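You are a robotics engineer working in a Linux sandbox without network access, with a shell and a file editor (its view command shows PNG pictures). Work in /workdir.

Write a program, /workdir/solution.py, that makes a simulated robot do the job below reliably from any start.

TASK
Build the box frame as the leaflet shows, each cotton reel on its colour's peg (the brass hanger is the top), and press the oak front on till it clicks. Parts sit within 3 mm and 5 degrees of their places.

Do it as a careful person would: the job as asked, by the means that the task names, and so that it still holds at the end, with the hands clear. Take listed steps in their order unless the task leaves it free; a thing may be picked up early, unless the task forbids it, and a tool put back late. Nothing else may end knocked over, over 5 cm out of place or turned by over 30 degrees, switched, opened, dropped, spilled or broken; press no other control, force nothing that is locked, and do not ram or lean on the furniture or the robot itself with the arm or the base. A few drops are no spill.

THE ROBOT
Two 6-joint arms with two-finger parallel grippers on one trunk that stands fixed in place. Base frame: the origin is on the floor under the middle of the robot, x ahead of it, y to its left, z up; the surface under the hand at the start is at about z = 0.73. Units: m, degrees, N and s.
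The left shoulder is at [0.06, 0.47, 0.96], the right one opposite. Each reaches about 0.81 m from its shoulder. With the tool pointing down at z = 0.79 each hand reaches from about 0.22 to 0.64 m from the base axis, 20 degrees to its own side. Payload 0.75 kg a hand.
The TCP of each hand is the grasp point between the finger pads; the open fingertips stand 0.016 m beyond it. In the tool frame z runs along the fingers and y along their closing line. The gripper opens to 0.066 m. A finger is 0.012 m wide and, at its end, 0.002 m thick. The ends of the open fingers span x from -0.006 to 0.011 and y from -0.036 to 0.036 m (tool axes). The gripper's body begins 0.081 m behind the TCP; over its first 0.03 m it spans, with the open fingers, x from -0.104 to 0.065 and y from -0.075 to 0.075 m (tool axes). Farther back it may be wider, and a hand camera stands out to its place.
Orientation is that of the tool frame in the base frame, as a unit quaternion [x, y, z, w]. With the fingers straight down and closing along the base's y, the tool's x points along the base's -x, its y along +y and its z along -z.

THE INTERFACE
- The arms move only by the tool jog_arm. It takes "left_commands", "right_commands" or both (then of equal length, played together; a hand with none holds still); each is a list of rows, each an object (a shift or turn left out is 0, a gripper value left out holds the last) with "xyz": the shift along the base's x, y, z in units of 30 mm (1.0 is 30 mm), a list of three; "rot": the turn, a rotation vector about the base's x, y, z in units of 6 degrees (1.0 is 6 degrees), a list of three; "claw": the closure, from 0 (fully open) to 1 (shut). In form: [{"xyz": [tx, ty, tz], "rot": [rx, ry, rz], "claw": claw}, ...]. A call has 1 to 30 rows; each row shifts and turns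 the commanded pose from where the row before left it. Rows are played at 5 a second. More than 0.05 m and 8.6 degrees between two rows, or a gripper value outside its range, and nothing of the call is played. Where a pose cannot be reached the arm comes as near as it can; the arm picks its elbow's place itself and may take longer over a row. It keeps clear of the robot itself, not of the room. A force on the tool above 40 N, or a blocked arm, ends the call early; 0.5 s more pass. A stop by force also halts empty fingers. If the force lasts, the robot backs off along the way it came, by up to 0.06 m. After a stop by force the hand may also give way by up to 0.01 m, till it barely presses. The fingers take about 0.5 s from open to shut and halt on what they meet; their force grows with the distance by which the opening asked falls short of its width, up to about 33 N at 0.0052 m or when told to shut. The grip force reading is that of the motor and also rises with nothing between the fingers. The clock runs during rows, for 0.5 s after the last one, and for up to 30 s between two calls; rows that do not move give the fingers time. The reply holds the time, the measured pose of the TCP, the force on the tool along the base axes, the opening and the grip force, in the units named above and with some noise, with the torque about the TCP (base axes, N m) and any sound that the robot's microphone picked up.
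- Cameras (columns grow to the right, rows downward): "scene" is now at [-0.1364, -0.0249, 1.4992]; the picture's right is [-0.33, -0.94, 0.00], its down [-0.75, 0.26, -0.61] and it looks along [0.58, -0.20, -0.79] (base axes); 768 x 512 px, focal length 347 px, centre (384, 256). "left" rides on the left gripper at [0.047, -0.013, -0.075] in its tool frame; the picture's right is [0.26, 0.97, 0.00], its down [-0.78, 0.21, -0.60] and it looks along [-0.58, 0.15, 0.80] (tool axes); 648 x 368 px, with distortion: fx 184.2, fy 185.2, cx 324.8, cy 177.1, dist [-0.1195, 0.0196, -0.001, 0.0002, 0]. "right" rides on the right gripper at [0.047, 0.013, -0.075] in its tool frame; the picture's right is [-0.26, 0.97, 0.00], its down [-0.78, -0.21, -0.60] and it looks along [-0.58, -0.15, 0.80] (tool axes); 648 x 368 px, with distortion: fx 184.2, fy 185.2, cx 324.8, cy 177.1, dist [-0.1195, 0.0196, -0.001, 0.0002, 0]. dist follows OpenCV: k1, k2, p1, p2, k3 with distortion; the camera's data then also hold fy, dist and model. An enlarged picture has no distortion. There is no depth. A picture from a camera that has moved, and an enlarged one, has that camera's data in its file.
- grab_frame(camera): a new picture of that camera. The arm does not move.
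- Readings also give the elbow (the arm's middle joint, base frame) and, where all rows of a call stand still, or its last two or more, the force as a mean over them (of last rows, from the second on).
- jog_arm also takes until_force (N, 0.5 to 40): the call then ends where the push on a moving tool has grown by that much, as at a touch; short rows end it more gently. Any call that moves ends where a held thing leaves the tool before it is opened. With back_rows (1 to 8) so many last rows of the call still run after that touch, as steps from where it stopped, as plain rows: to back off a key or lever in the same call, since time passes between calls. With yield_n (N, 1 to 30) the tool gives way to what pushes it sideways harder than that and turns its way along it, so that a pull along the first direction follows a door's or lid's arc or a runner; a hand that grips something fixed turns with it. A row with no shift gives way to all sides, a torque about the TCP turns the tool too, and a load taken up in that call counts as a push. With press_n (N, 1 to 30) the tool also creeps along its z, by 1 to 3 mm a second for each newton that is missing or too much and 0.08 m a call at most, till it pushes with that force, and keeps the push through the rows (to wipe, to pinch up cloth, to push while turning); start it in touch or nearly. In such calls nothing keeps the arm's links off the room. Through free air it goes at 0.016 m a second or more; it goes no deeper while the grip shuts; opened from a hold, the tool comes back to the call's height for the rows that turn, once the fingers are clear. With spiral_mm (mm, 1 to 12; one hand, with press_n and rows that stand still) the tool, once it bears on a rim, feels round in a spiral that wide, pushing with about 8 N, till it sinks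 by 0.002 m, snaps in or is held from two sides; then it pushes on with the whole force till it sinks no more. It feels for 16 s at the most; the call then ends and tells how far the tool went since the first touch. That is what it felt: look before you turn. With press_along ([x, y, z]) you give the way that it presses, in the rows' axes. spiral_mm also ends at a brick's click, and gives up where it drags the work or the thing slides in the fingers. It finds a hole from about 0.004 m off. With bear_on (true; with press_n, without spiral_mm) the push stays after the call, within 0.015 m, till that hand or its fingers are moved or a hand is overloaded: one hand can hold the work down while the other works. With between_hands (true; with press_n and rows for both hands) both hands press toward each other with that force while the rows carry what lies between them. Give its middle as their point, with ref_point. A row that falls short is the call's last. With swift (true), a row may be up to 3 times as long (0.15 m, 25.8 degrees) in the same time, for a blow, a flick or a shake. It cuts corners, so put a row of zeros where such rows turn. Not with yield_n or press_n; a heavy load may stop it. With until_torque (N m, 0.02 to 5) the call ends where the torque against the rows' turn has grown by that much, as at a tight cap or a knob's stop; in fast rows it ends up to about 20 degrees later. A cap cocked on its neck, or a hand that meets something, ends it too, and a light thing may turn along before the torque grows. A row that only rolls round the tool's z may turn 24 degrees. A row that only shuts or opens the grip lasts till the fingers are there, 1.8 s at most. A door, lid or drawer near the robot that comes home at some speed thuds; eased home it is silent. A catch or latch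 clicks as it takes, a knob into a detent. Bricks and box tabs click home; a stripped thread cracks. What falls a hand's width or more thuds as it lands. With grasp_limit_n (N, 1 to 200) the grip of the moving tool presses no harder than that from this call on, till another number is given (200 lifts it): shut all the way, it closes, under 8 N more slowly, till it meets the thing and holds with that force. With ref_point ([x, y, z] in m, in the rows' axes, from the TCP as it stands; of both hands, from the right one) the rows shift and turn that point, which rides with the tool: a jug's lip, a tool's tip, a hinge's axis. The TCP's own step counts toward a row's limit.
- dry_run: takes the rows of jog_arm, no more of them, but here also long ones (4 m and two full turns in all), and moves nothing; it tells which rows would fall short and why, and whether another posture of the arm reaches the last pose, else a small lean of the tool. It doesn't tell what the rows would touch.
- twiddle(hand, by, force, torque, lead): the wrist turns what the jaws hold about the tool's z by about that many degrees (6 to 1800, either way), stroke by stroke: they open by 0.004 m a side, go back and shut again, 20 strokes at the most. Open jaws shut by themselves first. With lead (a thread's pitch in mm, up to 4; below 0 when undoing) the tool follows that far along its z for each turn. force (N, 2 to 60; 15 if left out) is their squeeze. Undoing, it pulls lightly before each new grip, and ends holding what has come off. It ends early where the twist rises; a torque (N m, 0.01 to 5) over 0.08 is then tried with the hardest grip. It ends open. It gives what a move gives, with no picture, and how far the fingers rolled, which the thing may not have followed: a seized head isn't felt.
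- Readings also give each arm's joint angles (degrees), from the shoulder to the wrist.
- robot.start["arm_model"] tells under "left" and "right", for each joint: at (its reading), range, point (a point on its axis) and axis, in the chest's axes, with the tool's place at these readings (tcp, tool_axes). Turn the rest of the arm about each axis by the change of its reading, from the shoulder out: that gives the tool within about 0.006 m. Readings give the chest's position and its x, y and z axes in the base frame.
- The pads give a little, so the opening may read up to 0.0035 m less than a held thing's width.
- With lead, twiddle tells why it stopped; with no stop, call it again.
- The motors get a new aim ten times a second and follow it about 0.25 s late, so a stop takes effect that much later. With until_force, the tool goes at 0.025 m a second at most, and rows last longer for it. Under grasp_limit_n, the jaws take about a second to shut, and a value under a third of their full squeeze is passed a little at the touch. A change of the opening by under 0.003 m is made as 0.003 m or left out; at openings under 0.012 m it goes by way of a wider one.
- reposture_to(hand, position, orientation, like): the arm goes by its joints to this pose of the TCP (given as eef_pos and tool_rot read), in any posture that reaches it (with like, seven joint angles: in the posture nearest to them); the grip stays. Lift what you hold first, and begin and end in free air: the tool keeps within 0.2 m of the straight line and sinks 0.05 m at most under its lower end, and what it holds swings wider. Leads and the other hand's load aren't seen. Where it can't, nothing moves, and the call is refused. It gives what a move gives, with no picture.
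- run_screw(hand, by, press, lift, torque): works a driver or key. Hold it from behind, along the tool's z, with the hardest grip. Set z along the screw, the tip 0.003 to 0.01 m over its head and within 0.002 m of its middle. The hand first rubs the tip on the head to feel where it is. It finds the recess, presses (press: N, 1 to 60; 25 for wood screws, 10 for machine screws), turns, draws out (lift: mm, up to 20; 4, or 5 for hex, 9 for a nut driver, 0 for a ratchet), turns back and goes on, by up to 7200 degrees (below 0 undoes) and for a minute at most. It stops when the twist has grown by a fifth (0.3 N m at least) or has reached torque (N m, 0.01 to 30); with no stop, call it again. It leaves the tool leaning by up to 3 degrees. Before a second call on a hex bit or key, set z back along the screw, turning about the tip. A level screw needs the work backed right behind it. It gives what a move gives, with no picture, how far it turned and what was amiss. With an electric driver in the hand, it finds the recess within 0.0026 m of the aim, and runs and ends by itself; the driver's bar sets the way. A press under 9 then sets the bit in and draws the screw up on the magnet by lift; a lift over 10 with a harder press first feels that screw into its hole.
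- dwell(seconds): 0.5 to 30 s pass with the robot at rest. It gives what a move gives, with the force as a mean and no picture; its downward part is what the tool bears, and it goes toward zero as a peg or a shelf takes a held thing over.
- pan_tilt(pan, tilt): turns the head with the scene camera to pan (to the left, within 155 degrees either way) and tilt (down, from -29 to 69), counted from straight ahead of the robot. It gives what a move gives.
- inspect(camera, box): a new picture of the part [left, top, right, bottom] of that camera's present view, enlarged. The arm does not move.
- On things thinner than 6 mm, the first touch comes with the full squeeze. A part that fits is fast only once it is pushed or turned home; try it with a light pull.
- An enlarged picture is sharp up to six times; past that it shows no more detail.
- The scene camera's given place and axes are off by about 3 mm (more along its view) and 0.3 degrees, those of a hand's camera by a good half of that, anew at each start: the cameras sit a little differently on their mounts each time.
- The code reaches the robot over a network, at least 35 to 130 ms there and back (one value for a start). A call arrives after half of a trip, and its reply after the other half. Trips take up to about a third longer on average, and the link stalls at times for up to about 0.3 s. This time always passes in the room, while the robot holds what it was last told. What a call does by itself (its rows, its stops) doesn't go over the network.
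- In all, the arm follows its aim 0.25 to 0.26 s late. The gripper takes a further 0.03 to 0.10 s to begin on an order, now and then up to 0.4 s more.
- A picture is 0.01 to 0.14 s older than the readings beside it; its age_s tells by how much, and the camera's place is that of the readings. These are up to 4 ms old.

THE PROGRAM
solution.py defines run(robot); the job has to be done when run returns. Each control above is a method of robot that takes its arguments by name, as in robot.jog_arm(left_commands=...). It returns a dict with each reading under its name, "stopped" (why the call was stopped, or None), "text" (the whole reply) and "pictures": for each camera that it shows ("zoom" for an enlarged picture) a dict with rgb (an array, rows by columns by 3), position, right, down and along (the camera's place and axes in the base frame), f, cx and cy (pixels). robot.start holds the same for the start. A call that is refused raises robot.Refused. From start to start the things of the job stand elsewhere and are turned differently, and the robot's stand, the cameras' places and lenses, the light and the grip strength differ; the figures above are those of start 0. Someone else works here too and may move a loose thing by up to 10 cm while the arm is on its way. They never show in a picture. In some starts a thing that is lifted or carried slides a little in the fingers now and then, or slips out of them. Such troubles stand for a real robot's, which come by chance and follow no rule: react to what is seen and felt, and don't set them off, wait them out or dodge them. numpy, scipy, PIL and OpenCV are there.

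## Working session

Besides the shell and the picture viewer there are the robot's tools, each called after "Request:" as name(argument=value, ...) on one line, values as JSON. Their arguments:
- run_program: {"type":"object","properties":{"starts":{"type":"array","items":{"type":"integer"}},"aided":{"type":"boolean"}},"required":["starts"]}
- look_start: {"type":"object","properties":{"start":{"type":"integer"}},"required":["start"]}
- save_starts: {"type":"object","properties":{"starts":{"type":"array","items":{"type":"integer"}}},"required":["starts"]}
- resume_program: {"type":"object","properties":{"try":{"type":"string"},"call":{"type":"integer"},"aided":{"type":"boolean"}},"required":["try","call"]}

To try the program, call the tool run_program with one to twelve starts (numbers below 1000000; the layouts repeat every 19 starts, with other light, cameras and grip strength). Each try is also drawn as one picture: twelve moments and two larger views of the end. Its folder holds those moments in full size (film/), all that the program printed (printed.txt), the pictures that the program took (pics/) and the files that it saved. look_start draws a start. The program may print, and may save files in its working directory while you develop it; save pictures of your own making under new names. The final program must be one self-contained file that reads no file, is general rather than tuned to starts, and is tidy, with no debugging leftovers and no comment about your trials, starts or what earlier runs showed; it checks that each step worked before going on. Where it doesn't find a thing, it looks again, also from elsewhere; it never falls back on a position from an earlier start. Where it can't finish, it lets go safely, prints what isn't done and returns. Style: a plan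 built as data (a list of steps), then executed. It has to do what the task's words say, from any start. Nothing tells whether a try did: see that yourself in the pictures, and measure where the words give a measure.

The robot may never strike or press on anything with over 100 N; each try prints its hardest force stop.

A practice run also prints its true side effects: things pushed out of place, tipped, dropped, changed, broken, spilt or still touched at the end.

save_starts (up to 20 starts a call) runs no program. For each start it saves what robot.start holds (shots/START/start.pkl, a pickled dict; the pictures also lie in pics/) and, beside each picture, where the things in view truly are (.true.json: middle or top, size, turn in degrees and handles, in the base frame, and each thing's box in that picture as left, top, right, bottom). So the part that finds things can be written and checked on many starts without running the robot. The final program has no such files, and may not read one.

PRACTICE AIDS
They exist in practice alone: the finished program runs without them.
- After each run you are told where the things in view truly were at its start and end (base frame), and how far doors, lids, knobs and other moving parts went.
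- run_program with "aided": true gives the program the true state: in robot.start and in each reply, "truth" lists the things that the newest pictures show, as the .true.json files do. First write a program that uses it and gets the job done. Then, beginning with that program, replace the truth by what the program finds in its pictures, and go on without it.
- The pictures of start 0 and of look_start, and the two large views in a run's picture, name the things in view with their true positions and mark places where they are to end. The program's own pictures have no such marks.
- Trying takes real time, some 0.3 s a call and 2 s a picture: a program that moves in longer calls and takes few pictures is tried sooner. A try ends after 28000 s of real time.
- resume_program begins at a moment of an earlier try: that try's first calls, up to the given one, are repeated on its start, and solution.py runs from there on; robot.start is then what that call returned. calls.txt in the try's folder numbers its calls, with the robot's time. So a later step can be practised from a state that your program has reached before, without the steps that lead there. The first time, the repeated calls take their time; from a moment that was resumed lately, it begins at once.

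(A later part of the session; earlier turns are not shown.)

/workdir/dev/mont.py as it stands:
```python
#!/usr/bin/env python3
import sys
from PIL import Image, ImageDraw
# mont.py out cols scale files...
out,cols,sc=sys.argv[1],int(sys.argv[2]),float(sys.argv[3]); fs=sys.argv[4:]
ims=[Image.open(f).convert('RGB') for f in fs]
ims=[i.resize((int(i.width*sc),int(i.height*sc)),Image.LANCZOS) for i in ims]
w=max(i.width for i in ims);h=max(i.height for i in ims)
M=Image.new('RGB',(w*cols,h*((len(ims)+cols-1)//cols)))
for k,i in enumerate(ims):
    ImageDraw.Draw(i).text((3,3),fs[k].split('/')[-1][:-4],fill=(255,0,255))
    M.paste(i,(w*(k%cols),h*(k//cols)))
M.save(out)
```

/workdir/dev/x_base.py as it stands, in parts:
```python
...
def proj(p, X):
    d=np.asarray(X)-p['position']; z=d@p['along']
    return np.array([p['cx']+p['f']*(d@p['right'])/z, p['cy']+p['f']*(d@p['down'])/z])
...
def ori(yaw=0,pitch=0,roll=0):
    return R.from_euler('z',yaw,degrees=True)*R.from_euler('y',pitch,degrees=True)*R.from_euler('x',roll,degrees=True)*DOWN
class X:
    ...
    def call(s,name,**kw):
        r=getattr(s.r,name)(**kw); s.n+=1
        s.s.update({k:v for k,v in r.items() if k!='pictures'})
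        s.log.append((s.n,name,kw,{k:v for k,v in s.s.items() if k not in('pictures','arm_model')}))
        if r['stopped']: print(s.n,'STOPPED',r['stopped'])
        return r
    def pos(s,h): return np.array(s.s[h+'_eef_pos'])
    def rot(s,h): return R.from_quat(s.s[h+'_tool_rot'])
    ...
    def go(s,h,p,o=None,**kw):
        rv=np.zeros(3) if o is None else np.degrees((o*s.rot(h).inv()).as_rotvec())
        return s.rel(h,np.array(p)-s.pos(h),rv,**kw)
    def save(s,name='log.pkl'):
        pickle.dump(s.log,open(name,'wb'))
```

View /tmp/a.png

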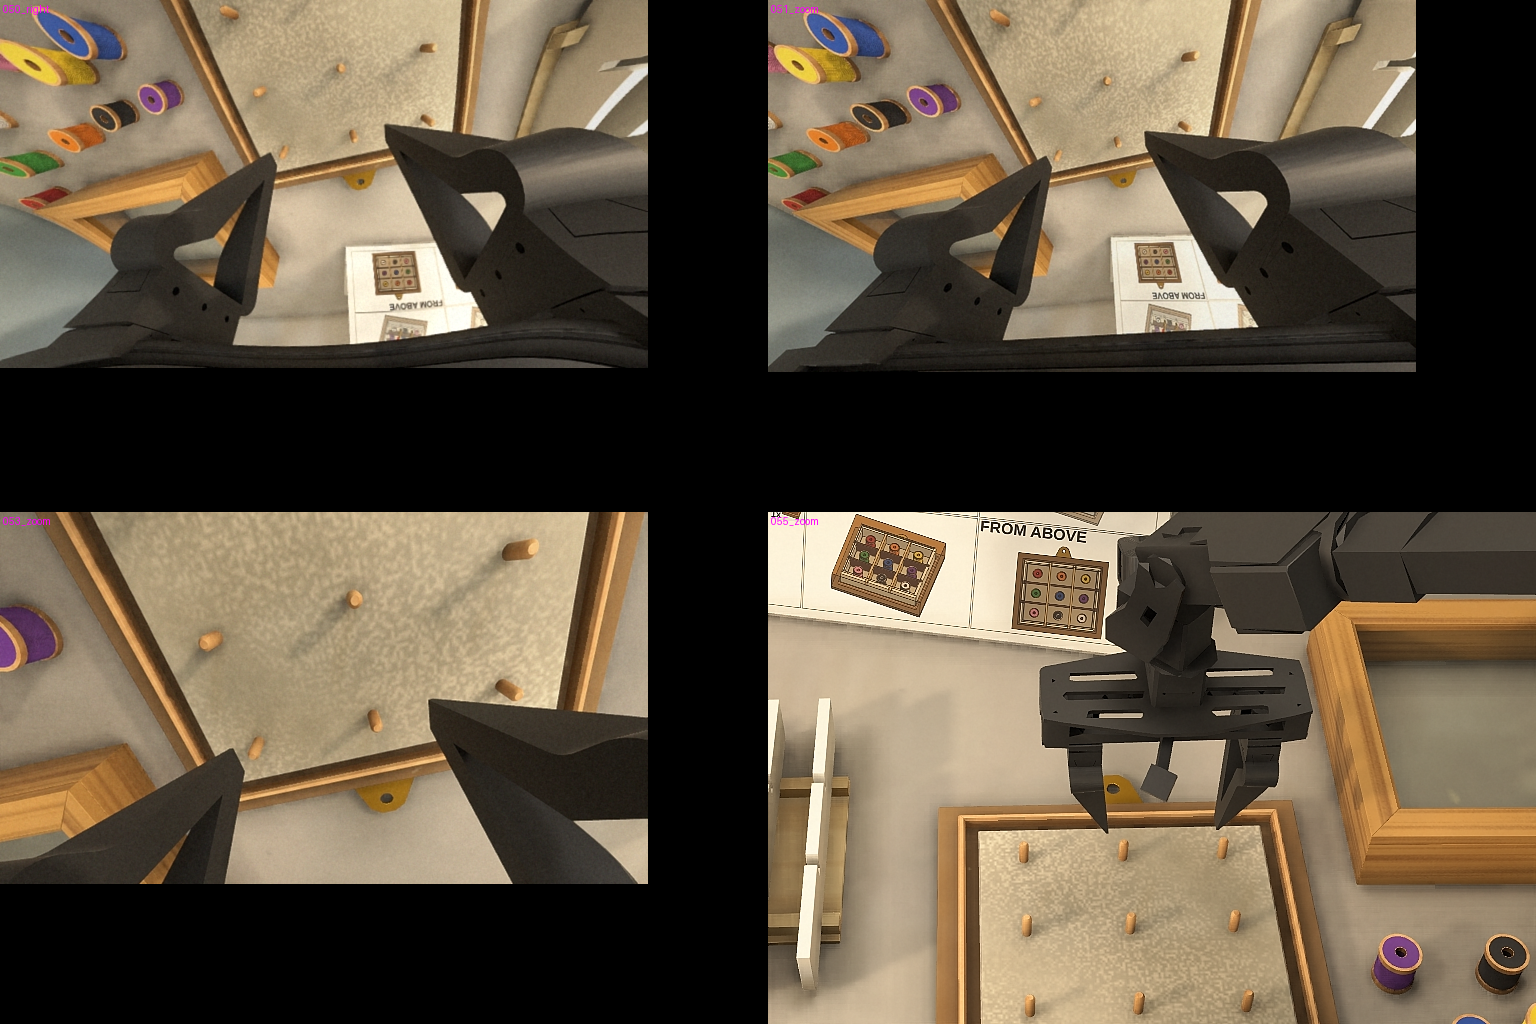

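```bash
cd /workdir; cat >> dev/x_base.py <<'EOF'
    def handcam(s,h):
        sg=1 if h=='right' else -1
        Rt=s.rot(h).as_matrix()
        return dict(position=s.pos(h)+Rt@[0.047,0.013*sg,-0.075],right=Rt@[-0.26*sg,0.97,0],down=Rt@[-0.78,-0.21*sg,-0.6],along=Rt@[-0.58,-0.15*sg,0.8],f=184.2,cx=324.8,cy=177.1)
    def hz(s,h,P,w):
        c=s.handcam(h); uv=proj(c,P); n=(uv-[c['cx'],c['cy']])/c['f']; r2=n@n
        u,v=n*(1-0.1195*r2+0.0196*r2*r2)*c['f']+[c['cx'],c['cy']]
        hh=w*368/648; u=np.clip(u,w/2,648-w/2); v=np.clip(v,hh/2,368-hh/2)
        return s.call('inspect',camera=h,box=[int(u-w/2),int(v-hh/2),int(u+w/2),int(v+hh/2)])
    def sz(s,p,P,w):
        u,v=proj(p,P); hh=w*2/3; u=np.clip(u,w/2,768-w/2); v=np.clip(v,hh/2,512-hh/2)
        return s.call('inspect',camera='scene',box=[int(u-w/2),int(v-hh/2),int(u+w/2),int(v+hh/2)])
EOF
cat dev/x_base.py - > solution.py <<'EOF'
def run(robot):
    x=X(robot); t0=time.time()
    x.go('left',[0.33,0.45,1.05]); x.call('pan_tilt',pan=-5,tilt=45)
    p=x.call('grab_frame',camera='scene')['pictures']['scene']
    h='right'
    x.go(h,[0.3,-0.2,1.0],ori(80)); x.sz(p,x.pos(h)+[0,0,0.08],200)
    x.go(h,[0.3,-0.1,1.1],ori(90,-90)); x.sz(p,x.pos(h)+[0,-0.08,0.0],220)
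    x.go(h,[0.3,-0.2,1.0],ori(60))
    x.go(h,[0.36,-0.18,0.80],ori(0))
    x.hz(h,[0.42,-0.24,0.745],110); x.hz(h,[0.335,-0.19,0.755],110)
    x.go(h,[0.36,-0.18,0.86],ori(0))
    x.go(h,[0.45,-0.40,0.86],ori(0))
    x.go(h,[0.47,-0.40,0.83],ori(0,-10)); x.hz(h,x.pos(h),600); x.hz(h,[0.56,-0.40,0.77],130)
    x.go(h,[0.3,-0.45,0.95],ori(0))
    h='left'
    x.go(h,[0.44,0.36,0.9],ori(-90)); x.go(h,[0.44,0.37,0.82],ori(-90,-20)); x.hz(h,[0.442,0.321,0.752],330); x.hz(h,[0.442,0.321,0.752],140)
    x.go(h,[0.44,0.30,0.84],ori(-90,-20)); x.hz(h,[0.437,0.25,0.752],330)
    x.go(h,[0.40,0.24,0.84],ori(0,0)); x.go(h,[0.33,0.20,0.82],ori(0,-20)); x.hz(h,[0.345,0.2,0.752],330)
    print(time.time()-t0,x.s['t'])
    x.save()
EOF
```

```text
(no output)
```

Request:
run_program(starts=[0])

```text
start 0: the program ran to its end; ended at 32 s after 26 calls; force stops 0; side effects: none; picture: runs/005_start0/film.png
truly, at the start (base frame, m): box frame back middle [0.356, -0.127, 0.749], turned -94.0 degrees; long lining strip middle [0.426, 0.07, 0.757], turned -3.0 degrees; long lining strip middle [0.429, 0.106, 0.757], turned -3.0 degrees; short lining strip middle [0.431, 0.142, 0.757], turned -3.0 degrees; short lining strip middle [0.433, 0.178, 0.757], turned -3.0 degrees; long divider middle [0.435, 0.214, 0.752], turned -3.0 degrees; long divider middle [0.437, 0.249, 0.752], turned -3.0 degrees; short divider middle [0.439, 0.285, 0.752], turned -3.0 degrees; short divider middle [0.442, 0.321, 0.752], turned -3.0 degrees; red cotton reel middle [0.352, -0.586, 0.744], turned -100.0 degrees; orange cotton reel middle [0.302, -0.423, 0.744], turned -105.0 degrees; yellow cotton reel middle [0.254, -0.362, 0.744], turned -87.0 degrees; green cotton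 reel middle [0.307, -0.526, 0.744], turned -154.0 degrees; blue cotton reel middle [0.25, -0.314, 0.744], turned -90.0 degrees; purple cotton reel middle [0.307, -0.288, 0.744], turned -14.0 degrees; pink cotton reel middle [0.229, -0.415, 0.744], turned -89.0 degrees
truly, at the end (base frame, m): box frame back middle [0.356, -0.127, 0.749], turned -94.0 degrees; long lining strip middle [0.426, 0.07, 0.757], turned -3.0 degrees; long lining strip middle [0.429, 0.106, 0.757], turned -3.0 degrees; short lining strip middle [0.431, 0.142, 0.757], turned -3.0 degrees; short lining strip middle [0.433, 0.178, 0.757], turned -3.0 degrees; long divider middle [0.435, 0.214, 0.752], turned -3.0 degrees; long divider middle [0.437, 0.249, 0.752], turned -3.0 degrees; short divider middle [0.439, 0.285, 0.752], turned -3.0 degrees; short divider middle [0.442, 0.321, 0.752], turned -3.0 degrees; red cotton reel middle [0.352, -0.586, 0.744], turned -100.0 degrees; orange cotton reel middle [0.302, -0.423, 0.744], turned -105.0 degrees; yellow cotton reel middle [0.254, -0.362, 0.744], turned -87.0 degrees; green cotton reel middle [0.307, -0.526, 0.744], turned -154.0 degrees; blue cotton reel middle [0.25, -0.314, 0.744], turned -90.0 degrees; purple cotton reel middle [0.307, -0.288, 0.744], turned -14.0 degrees; pink cotton reel middle [0.229, -0.415, 0.744], turned -89.0 degrees
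18.478132724761963 31.8
```

```bash
cd /workdir; f=(runs/005_start0/pics/*zoom.png); dev/mont.py /tmp/a.png 2 1 ${f[@]:0:2};  dev/mont.py /tmp/b.png 2 1 ${f[@]:2:8}
```

```text
(no output)
```

View /tmp/a.png

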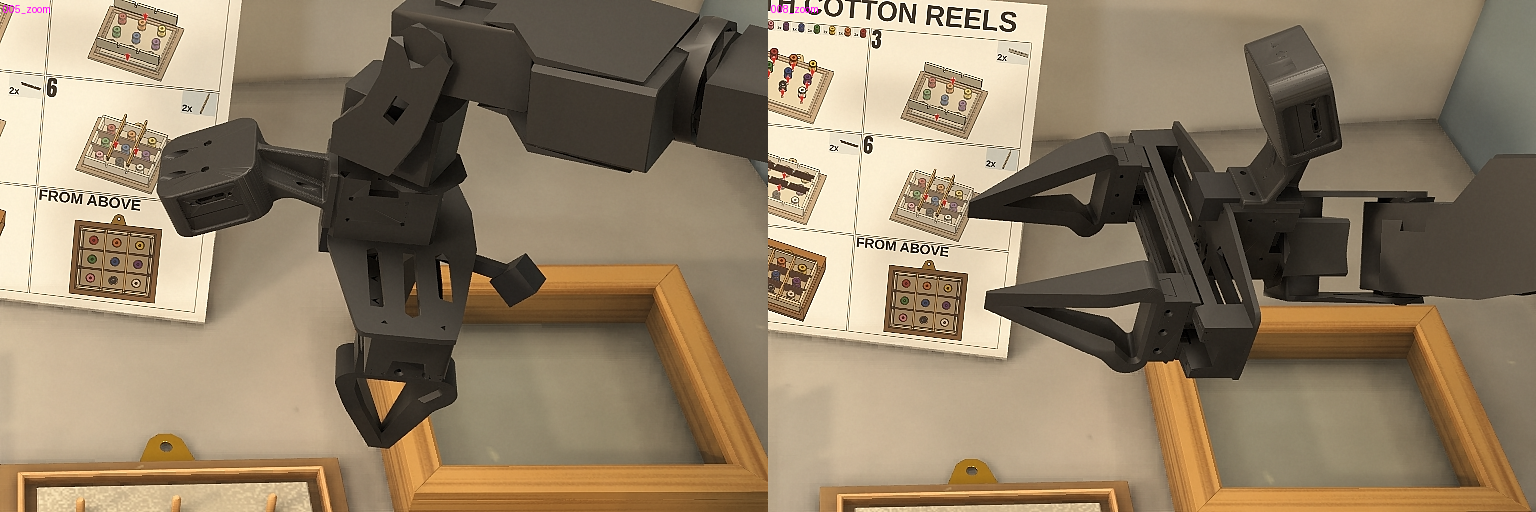

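View /tmp/b.png

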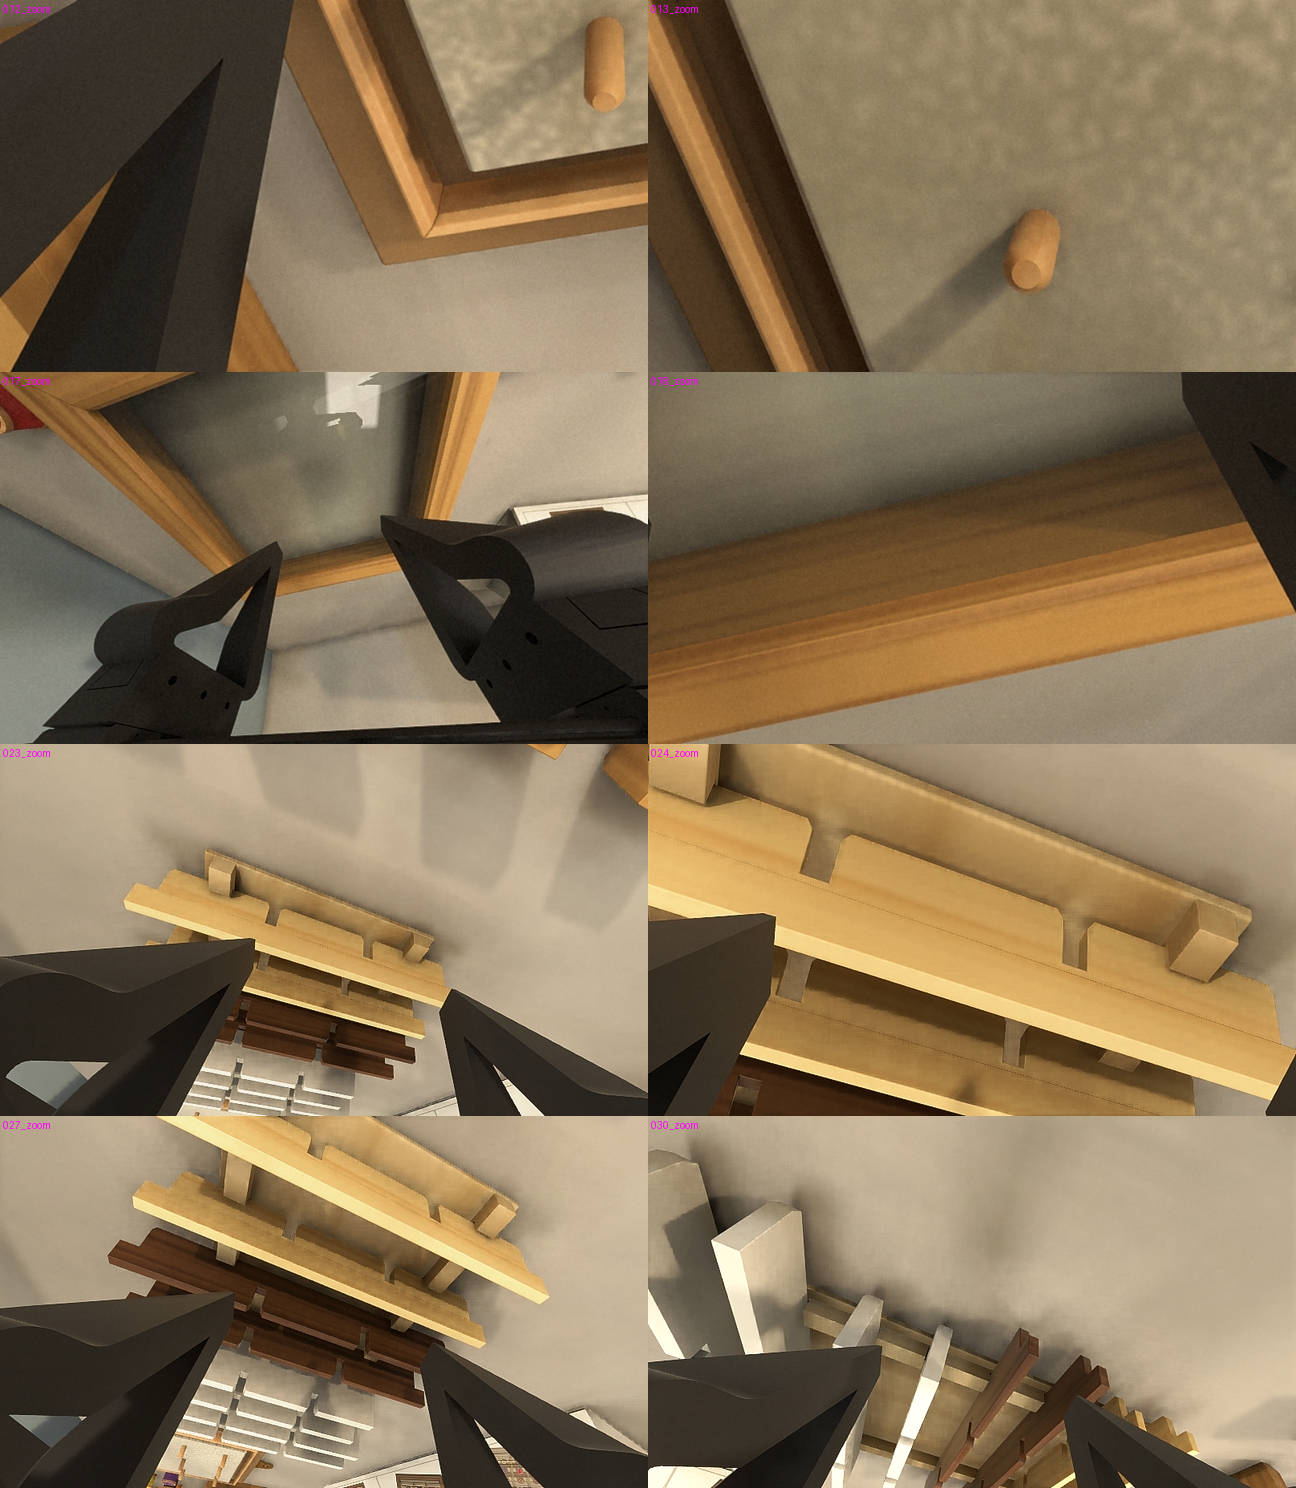

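```bash
cd /workdir; cat > /tmp/m1.py <<'EOF'
import json,numpy as np
np.set_printoptions(precision=1,suppress=True,linewidth=200)
def cam(f):
    c=json.load(open(f)); return c
def bp(c,uv,z):
    uv=np.atleast_2d(np.array(uv,float))
    d=np.array(c['along'])+np.outer((uv[:,0]-c['cx'])/c['f'],c['right'])+np.outer((uv[:,1]-c['cy'])/c['f'],c['down'])
    p=np.array(c['position']); return p+d*((z-p[2])/d[:,2])[:,None]
c=cam('runs/003_start0/pics/005_zoom.json')
pt=bp(c,[(259,177),(387,174),(515,171),(263,270),(397,267),(530,264),(267,374),(408,371),(548,367)],0.768)
o=pt[4]; e=pt[5]-pt[3]; e/=np.linalg.norm(e); Rm=np.array([e,np.cross([0,0,1],e),[0,0,1]])
print(o*1000,np.degrees(np.arctan2(e[1],e[0])))
L=lambda P:((P-o)@Rm.T*1000)[:,:2].round(1).tolist()
print(L(pt))
for z in (0.746,0.748,0.750):print('pad',z,L(bp(c,[(201,162),(561,154),(614,433),(205,442)],z)))
for z in (0.746,0.748,0.750):print('rim',z,L(bp(c,[(175,141),(582,133),(648,459),(176,469)],z)))
for z in (0.736,0.738,0.740):print('base',z,L(bp(c,[(150,130),(603,121),(681,499)],z)))
for z in (0.731,0.733):print('hanger',z,L(bp(c,[(373,106),(373,89),(338,126),(412,124),(349,98),(397,98)],z)))
c=cam('runs/003_start0/pics/007_zoom.json')
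for z in (0.772,0.776,0.78,0.784):
    P=bp(c,[(103,70),(521,68),(662,370),(171,374)],z); Q=bp(c,[(147,101),(493,99),(595,335),(205,337)],z)
    print(z,(P[:,:2]*1000).round(1).tolist(),np.linalg.norm(P-np.roll(P,1,0),axis=1)*1000,np.linalg.norm(Q-np.roll(Q,1,0),axis=1)*1000)
print(bp(c,[(88,133),(629,430),(153,433)],0.73)*1000)
EOF
python3 /tmp/m1.py
python3 - <<'EOF'
from PIL import Image
a=Image.open('/workdir/runs/003_start0/pics/007_zoom.png'); b=Image.open('/workdir/runs/003_start0/pics/005_zoom.png');c=Image.open('/workdir/runs/003_start0/pics/006_zoom.png')
cr=[a.crop((80,50,200,170)),a.crop((440,50,560,170)),a.crop((140,320,260,440)),b.crop((540,110,660,230)),b.crop((570,392,690,512)),c.crop((370,170,490,290))]
M=Image.new('RGB',(1440,960))
for i,c in enumerate(cr): M.paste(c.resize((480,480),Image.BICUBIC),(480*(i%3),480*(i//3)))
M.save('/tmp/a.png')
EOF
```

```text
[ 337.8 -129.3  768. ] -93.58821084529345
[[-64.7, 54.3], [-0.0, 54.4], [64.8, 54.6], [-64.8, 0.0], [0.0, 0.0], [64.5, 0.0], [-65.1, -55.4], [-0.1, -55.6], [64.8, -55.2]]
pad 0.746 [[-93.9, 80.1], [95.2, 80.3], [94.9, -77.4], [-94.3, -76.9]]
pad 0.748 [[-93.9, 78.7], [94.7, 78.9], [94.4, -78.4], [-94.3, -78.0]]
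pad 0.75 [[-93.8, 77.3], [94.2, 77.5], [93.9, -79.4], [-94.3, -79.0]]
rim 0.746 [[-107.4, 94.0], [108.5, 93.6], [108.1, -90.5], [-107.7, -89.8]]
rim 0.748 [[-107.4, 92.5], [107.9, 92.1], [107.6, -91.5], [-107.6, -90.8]]
rim 0.75 [[-107.3, 91.0], [107.4, 90.7], [107.1, -92.5], [-107.6, -91.8]]
base 0.736 [[-121.0, 109.0], [123.8, 108.7], [122.0, -105.2]]
base 0.738 [[-120.9, 107.5], [123.2, 107.2], [121.5, -106.2]]
base 0.74 [[-120.9, 106.0], [122.6, 105.7], [120.9, -107.1]]
hanger 0.731 [[0.9, 125.9], [1.9, 137.6], [-19.2, 112.8], [21.1, 113.1], [-11.8, 131.7], [14.6, 131.1]]
hanger 0.733 [[0.7, 124.4], [1.6, 136.1], [-19.4, 111.3], [20.8, 111.6], [-12.0, 130.2], [14.3, 129.5]]
0.772 [[594.8, -311.2], [574.6, -557.5], [358.6, -538.5], [378.1, -291.1]] [217.6 247.2 216.9 248.1] [169.1 201.1 169.4 200.4]
0.776 [[590.9, -309.5], [570.8, -554.5], [356.0, -535.6], [375.4, -289.6]] [216.5 245.8 215.7 246.8] [168.1 200.  168.5 199.3]
0.78 [[587.0, -307.9], [567.0, -551.6], [353.4, -532.7], [372.7, -288.0]] [215.3 244.5 214.5 245.4] [167.2 198.9 167.6 198.2]
0.784 [[583.1, -306.2], [563.2, -548.6], [350.7, -529.8], [369.9, -286.5]] [214.1 243.1 213.3 244.1] [166.3 197.9 166.7 197.1]
[[ 583.8 -306.1  730. ]
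 [ 351.4 -533.9  730. ]
 [ 371.4 -287.8  730. ]]
```

View /tmp/a.png

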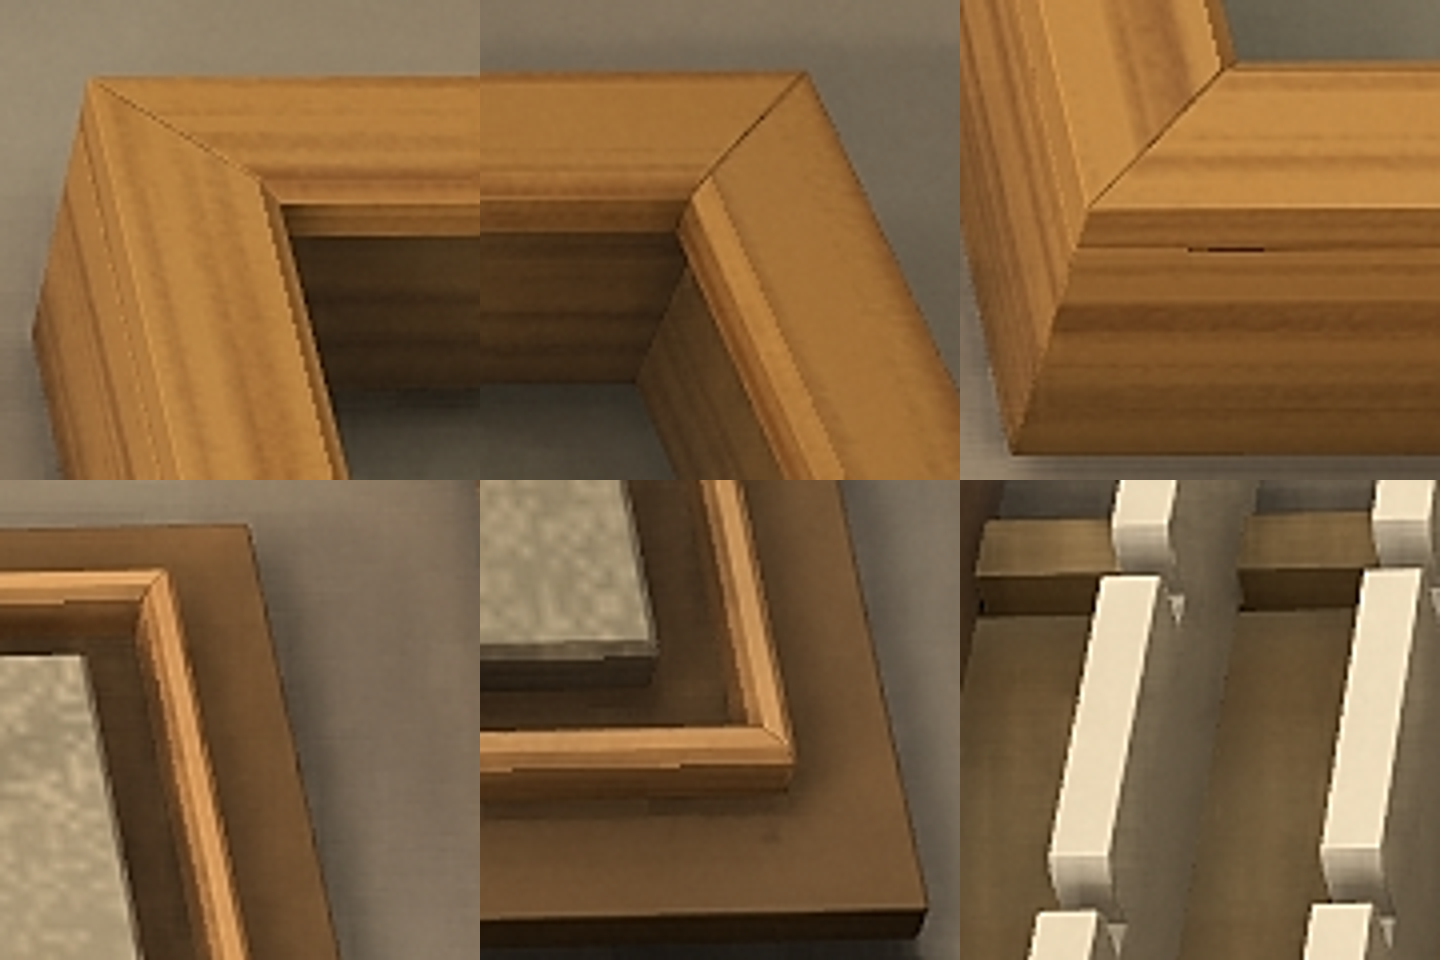

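```bash
cd /workdir; cat > /tmp/m2.py <<'EOF'
import pickle,numpy as np,cv2
ims=[]
for i in range(19):
    p=pickle.load(open(f'shots/{i}/start.pkl','rb'))['pictures']['scene']
    xs=np.arange(0.85,0.15,-0.0033); ys=np.arange(0.55,-0.7,-0.0033)
    X=np.stack(np.broadcast_arrays(xs[:,None],ys[None,:],0.745),-1)-p['position']
    z=X@p['along']; u=p['cx']+p['f']*(X@p['right'])/z; v=p['cy']+p['f']*(X@p['down'])/z
    im=cv2.remap(p['rgb'],u.astype('f4'),v.astype('f4'),cv2.INTER_LINEAR); cv2.putText(im,str(i),(3,15),0,0.5,(255,0,255),1); ims.append(im)
ims.append(ims[0]*0)
cv2.imwrite('/tmp/a.png',np.vstack([np.hstack(ims[k:k+4]) for k in range(0,20,4)])[...,::-1])
EOF
python3 /tmp/m2.py
```

```text
(no output)
```

View /tmp/a.png

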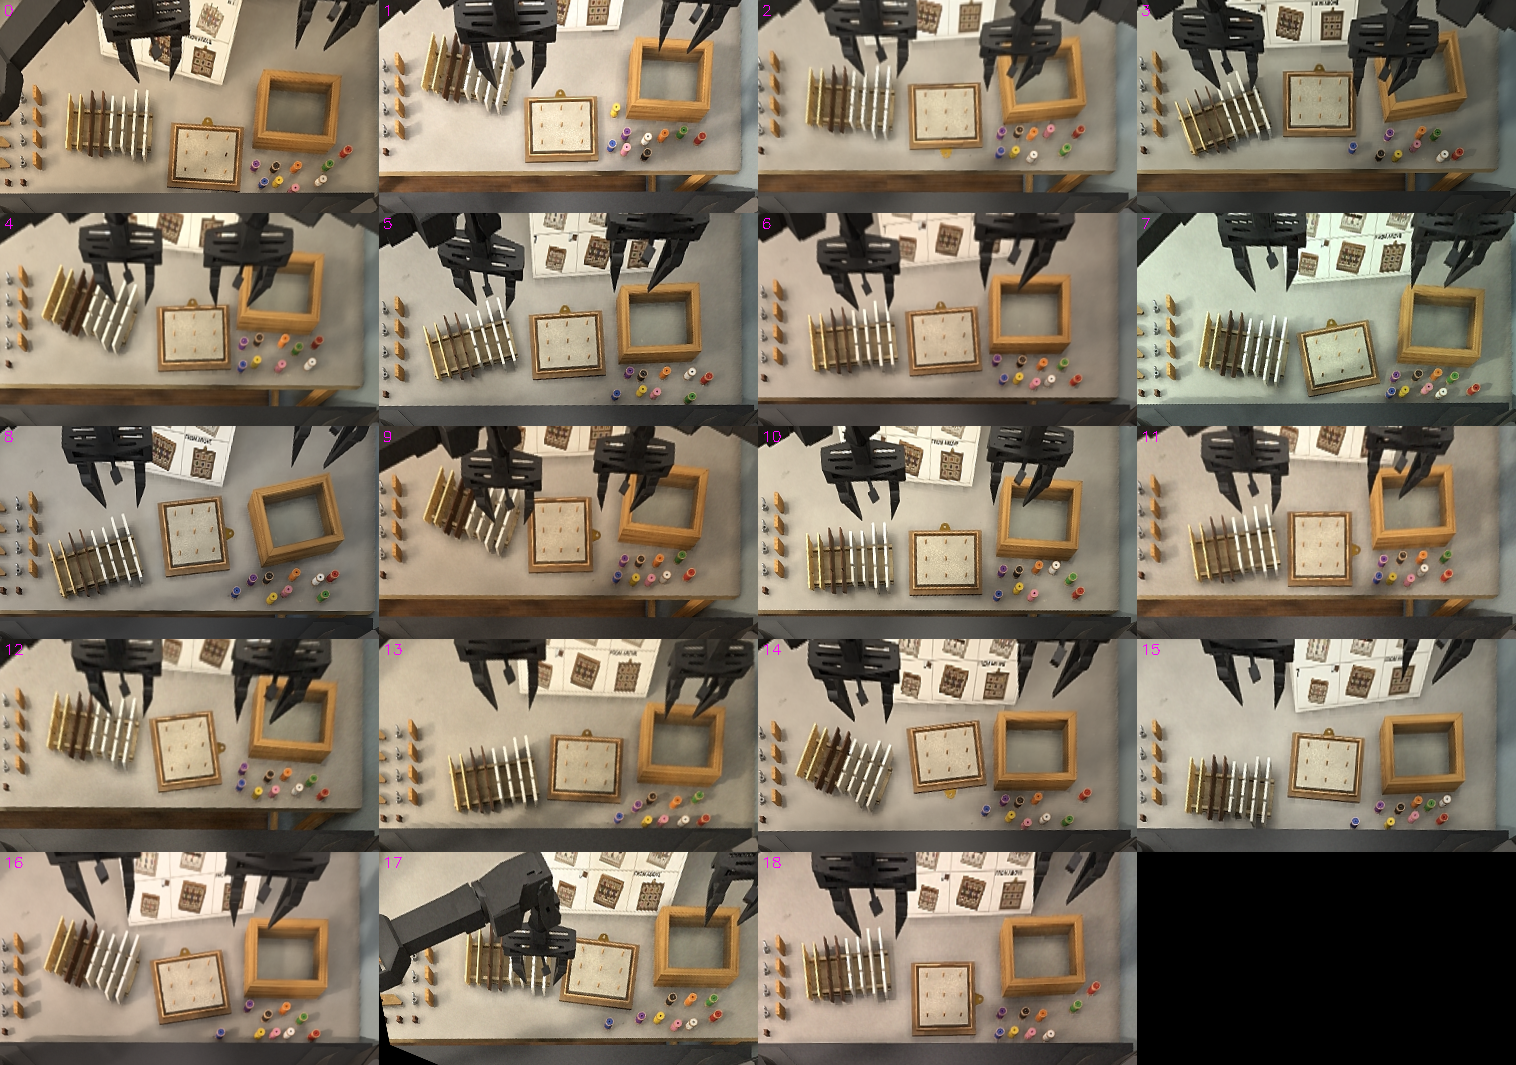

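```bash
cd /workdir; cat > dev/a_geom.py <<'EOF'
import itertools

import cv2
import numpy as np
from scipy.ndimage import gaussian_filter1d, maximum_filter1d
from scipy.optimize import least_squares
from scipy.spatial import ConvexHull
from scipy.spatial.transform import Rotation

MM, DEG = 0.001, np.pi / 180
TABLE = 0.73
UP = np.array([0.0, 0.0, 1.0])


# ---------------------------------------------------------------- poses (4 x 4 matrices)

def pose(shift=(0, 0, 0), turn=(0, 0, 0)):
    """The pose with this shift and this rotation vector."""
    T = np.eye(4)
    T[:3, :3] = cv2.Rodrigues(np.array(turn, float))[0]
    T[:3, 3] = shift
    return T


def shift(x=0.0, y=0.0, z=0.0):
    return pose((x, y, z))


def turn(x=0.0, y=0.0, z=0.0):
    return pose(turn=(x, y, z))


def inv(T):
    out = np.eye(4)
    out[:3, :3] = T[:3, :3].T
    out[:3, 3] = -T[:3, 3] @ T[:3, :3]
    return out


def apply(T, points):
    return np.asarray(points) @ T[:3, :3].T + T[:3, 3]


def norm(v):
    return np.linalg.norm(v, axis=-1)


def unit(v):
    return v / np.maximum(norm(v), 1e-12)[..., None]


def nudged(T, step):
    """T shifted by step[:3] and turned about its own origin by step[3:], both in the outer frame."""
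    out = pose(turn=step[3:]) @ T
    out[:3, 3] = T[:3, 3] + step[:3]
    return out


def step_between(A, B):
    """The step with nudged(A, step) == B."""
    return np.r_[B[:3, 3] - A[:3, 3], Rotation.from_matrix(B[:3, :3] @ A[:3, :3].T).as_rotvec()]


def yaw_of(T):
    return np.arctan2(T[1, 0], T[0, 0])


def level(T, z):
    """T set upright at the height z."""
    return pose((T[0, 3], T[1, 3], z), (0, 0, yaw_of(T)))


# ---------------------------------------------------------------- the arms' kinematics

UPPER_ARM, FOREARM, HAND, ELBOW_BEND = 0.30594, 0.3, 0.1997, 11.31 * DEG
SHOULDER = {"left": np.array([0.06, 0.47, 0.96]), "right": np.array([0.06, -0.47, 0.96])}
JOINT_SIGN = {"left": np.array([-1, 1, 1, -1, 1, -1]), "right": np.ones(6)}
JOINT_LOW = np.array([-175, -104, 2, -175, -105, -175]) * DEG
JOINT_HIGH = np.array([175, 70, 178, 175, 126, 175]) * DEG


def joint_frames(side, q):
    """The frames of the six links, each at its joint, and of the tool."""
    waist = pose(SHOULDER[side], (0, 0, q[0]))
    upper = waist @ turn(y=q[1] + ELBOW_BEND)
    fore = upper @ pose((0, 0, UPPER_ARM), (0, q[2] - ELBOW_BEND, 0))
    roll = fore @ pose((0, 0, FOREARM), (0, 0, q[3]))
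    wrist = roll @ turn(y=q[4])
    hand = wrist @ turn(z=q[5])
    return [waist, upper, fore, roll, wrist, hand, hand @ shift(z=HAND)]


def forward(side, q):
    return joint_frames(side, q)[-1]


def jacobian(side, q):
    frames = joint_frames(side, q)
    axes = np.array([F[:3, k] for F, k in zip(frames, (2, 1, 1, 2, 1, 2))])
    levers = frames[-1][:3, 3] - np.array([F[:3, 3] for F in frames[:6]])
    return np.hstack([np.cross(axes, levers), axes]).T


def inverse(side, T, near=None):
    """Joint angles (elbow up) for a tool pose, or None beyond the reach; the limits are not checked."""
    x, y, z = T[:3, 3] - HAND * T[:3, 2] - SHOULDER[side]
    bend = (x * x + y * y + z * z - UPPER_ARM ** 2 - FOREARM ** 2) / (2 * UPPER_ARM * FOREARM)
    if abs(bend) > 1:
        return None
    bend = np.arccos(bend)
    lean = np.arctan2(np.hypot(x, y), z) - np.arctan2(FOREARM * np.sin(bend), UPPER_ARM + FOREARM * np.cos(bend))
    waist = np.arctan2(y, x)
    W = (turn(z=waist) @ turn(y=lean + bend))[:3, :3].T @ T[:3, :3]
    q = np.array([waist, lean - ELBOW_BEND, bend + ELBOW_BEND, np.arctan2(W[1, 2], W[0, 2]),
                  np.arccos(np.clip(W[2, 2], -1, 1)), np.arctan2(W[2, 1], -W[2, 0])])
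    if near is not None:
        q += np.round((near - q) / (2 * np.pi)) * 2 * np.pi
    return q
EOF
cat > /tmp/k.py <<'EOF'
import sys,pickle; sys.path.insert(0,'/workdir/dev')
import a_geom as g
from a_geom import *
np.set_printoptions(precision=3,suppress=True,linewidth=200)
D=[]
rs=[l[3] for f in ['004','005'] for l in pickle.load(open(f'/workdir/runs/{f}_start0/log.pkl','rb'))][40:]+[pickle.load(open(f'/workdir/shots/{i}/start.pkl','rb')) for i in range(20)]
for r in rs:
    for h in ('left','right'):
        q=np.delete(r[h+'_joint angles'],2)*DEG*JOINT_SIGN[h]; T=pose(r[h+'_eef_pos'],Rotation.from_quat(r[h+'_tool_rot']).as_rotvec()); D.append((h,q,T))
def res(p):
    g.UPPER_ARM,g.FOREARM,g.HAND,g.ELBOW_BEND=p[:4]
    return np.array([step_between(forward(h,q)@shift(p[4],p[5]),T)*[1e3,1e3,1e3,57.3,57.3,57.3] for h,q,T in D])
p0=[0.30594,0.3,0.1997,11.31*DEG,0,0]
print(res(p0).std(0),res(p0).mean(0))
s=least_squares(lambda p:res(p).ravel(),p0); print(s.x*[1e3,1e3,1e3,57.3,1e3,1e3],res(s.x).std(0),res(s.x).mean(0))
print(np.array([(inverse(h,T,q)-q)/DEG for h,q,T in D]).std(0))
EOF
python3 /tmp/k.py
```

```text
[0.255 0.283 0.394 0.057 0.089 0.078] [-0.337 -0.014 -0.112  0.004 -0.011 -0.01 ]
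[306.094 300.211 200.157  11.158  -0.094   0.023] [0.217 0.221 0.269 0.057 0.089 0.078] [ 0.001  0.003 -0.003  0.004 -0.011 -0.01 ]
[0.044 0.063 0.067 0.061 0.08  0.093]
```

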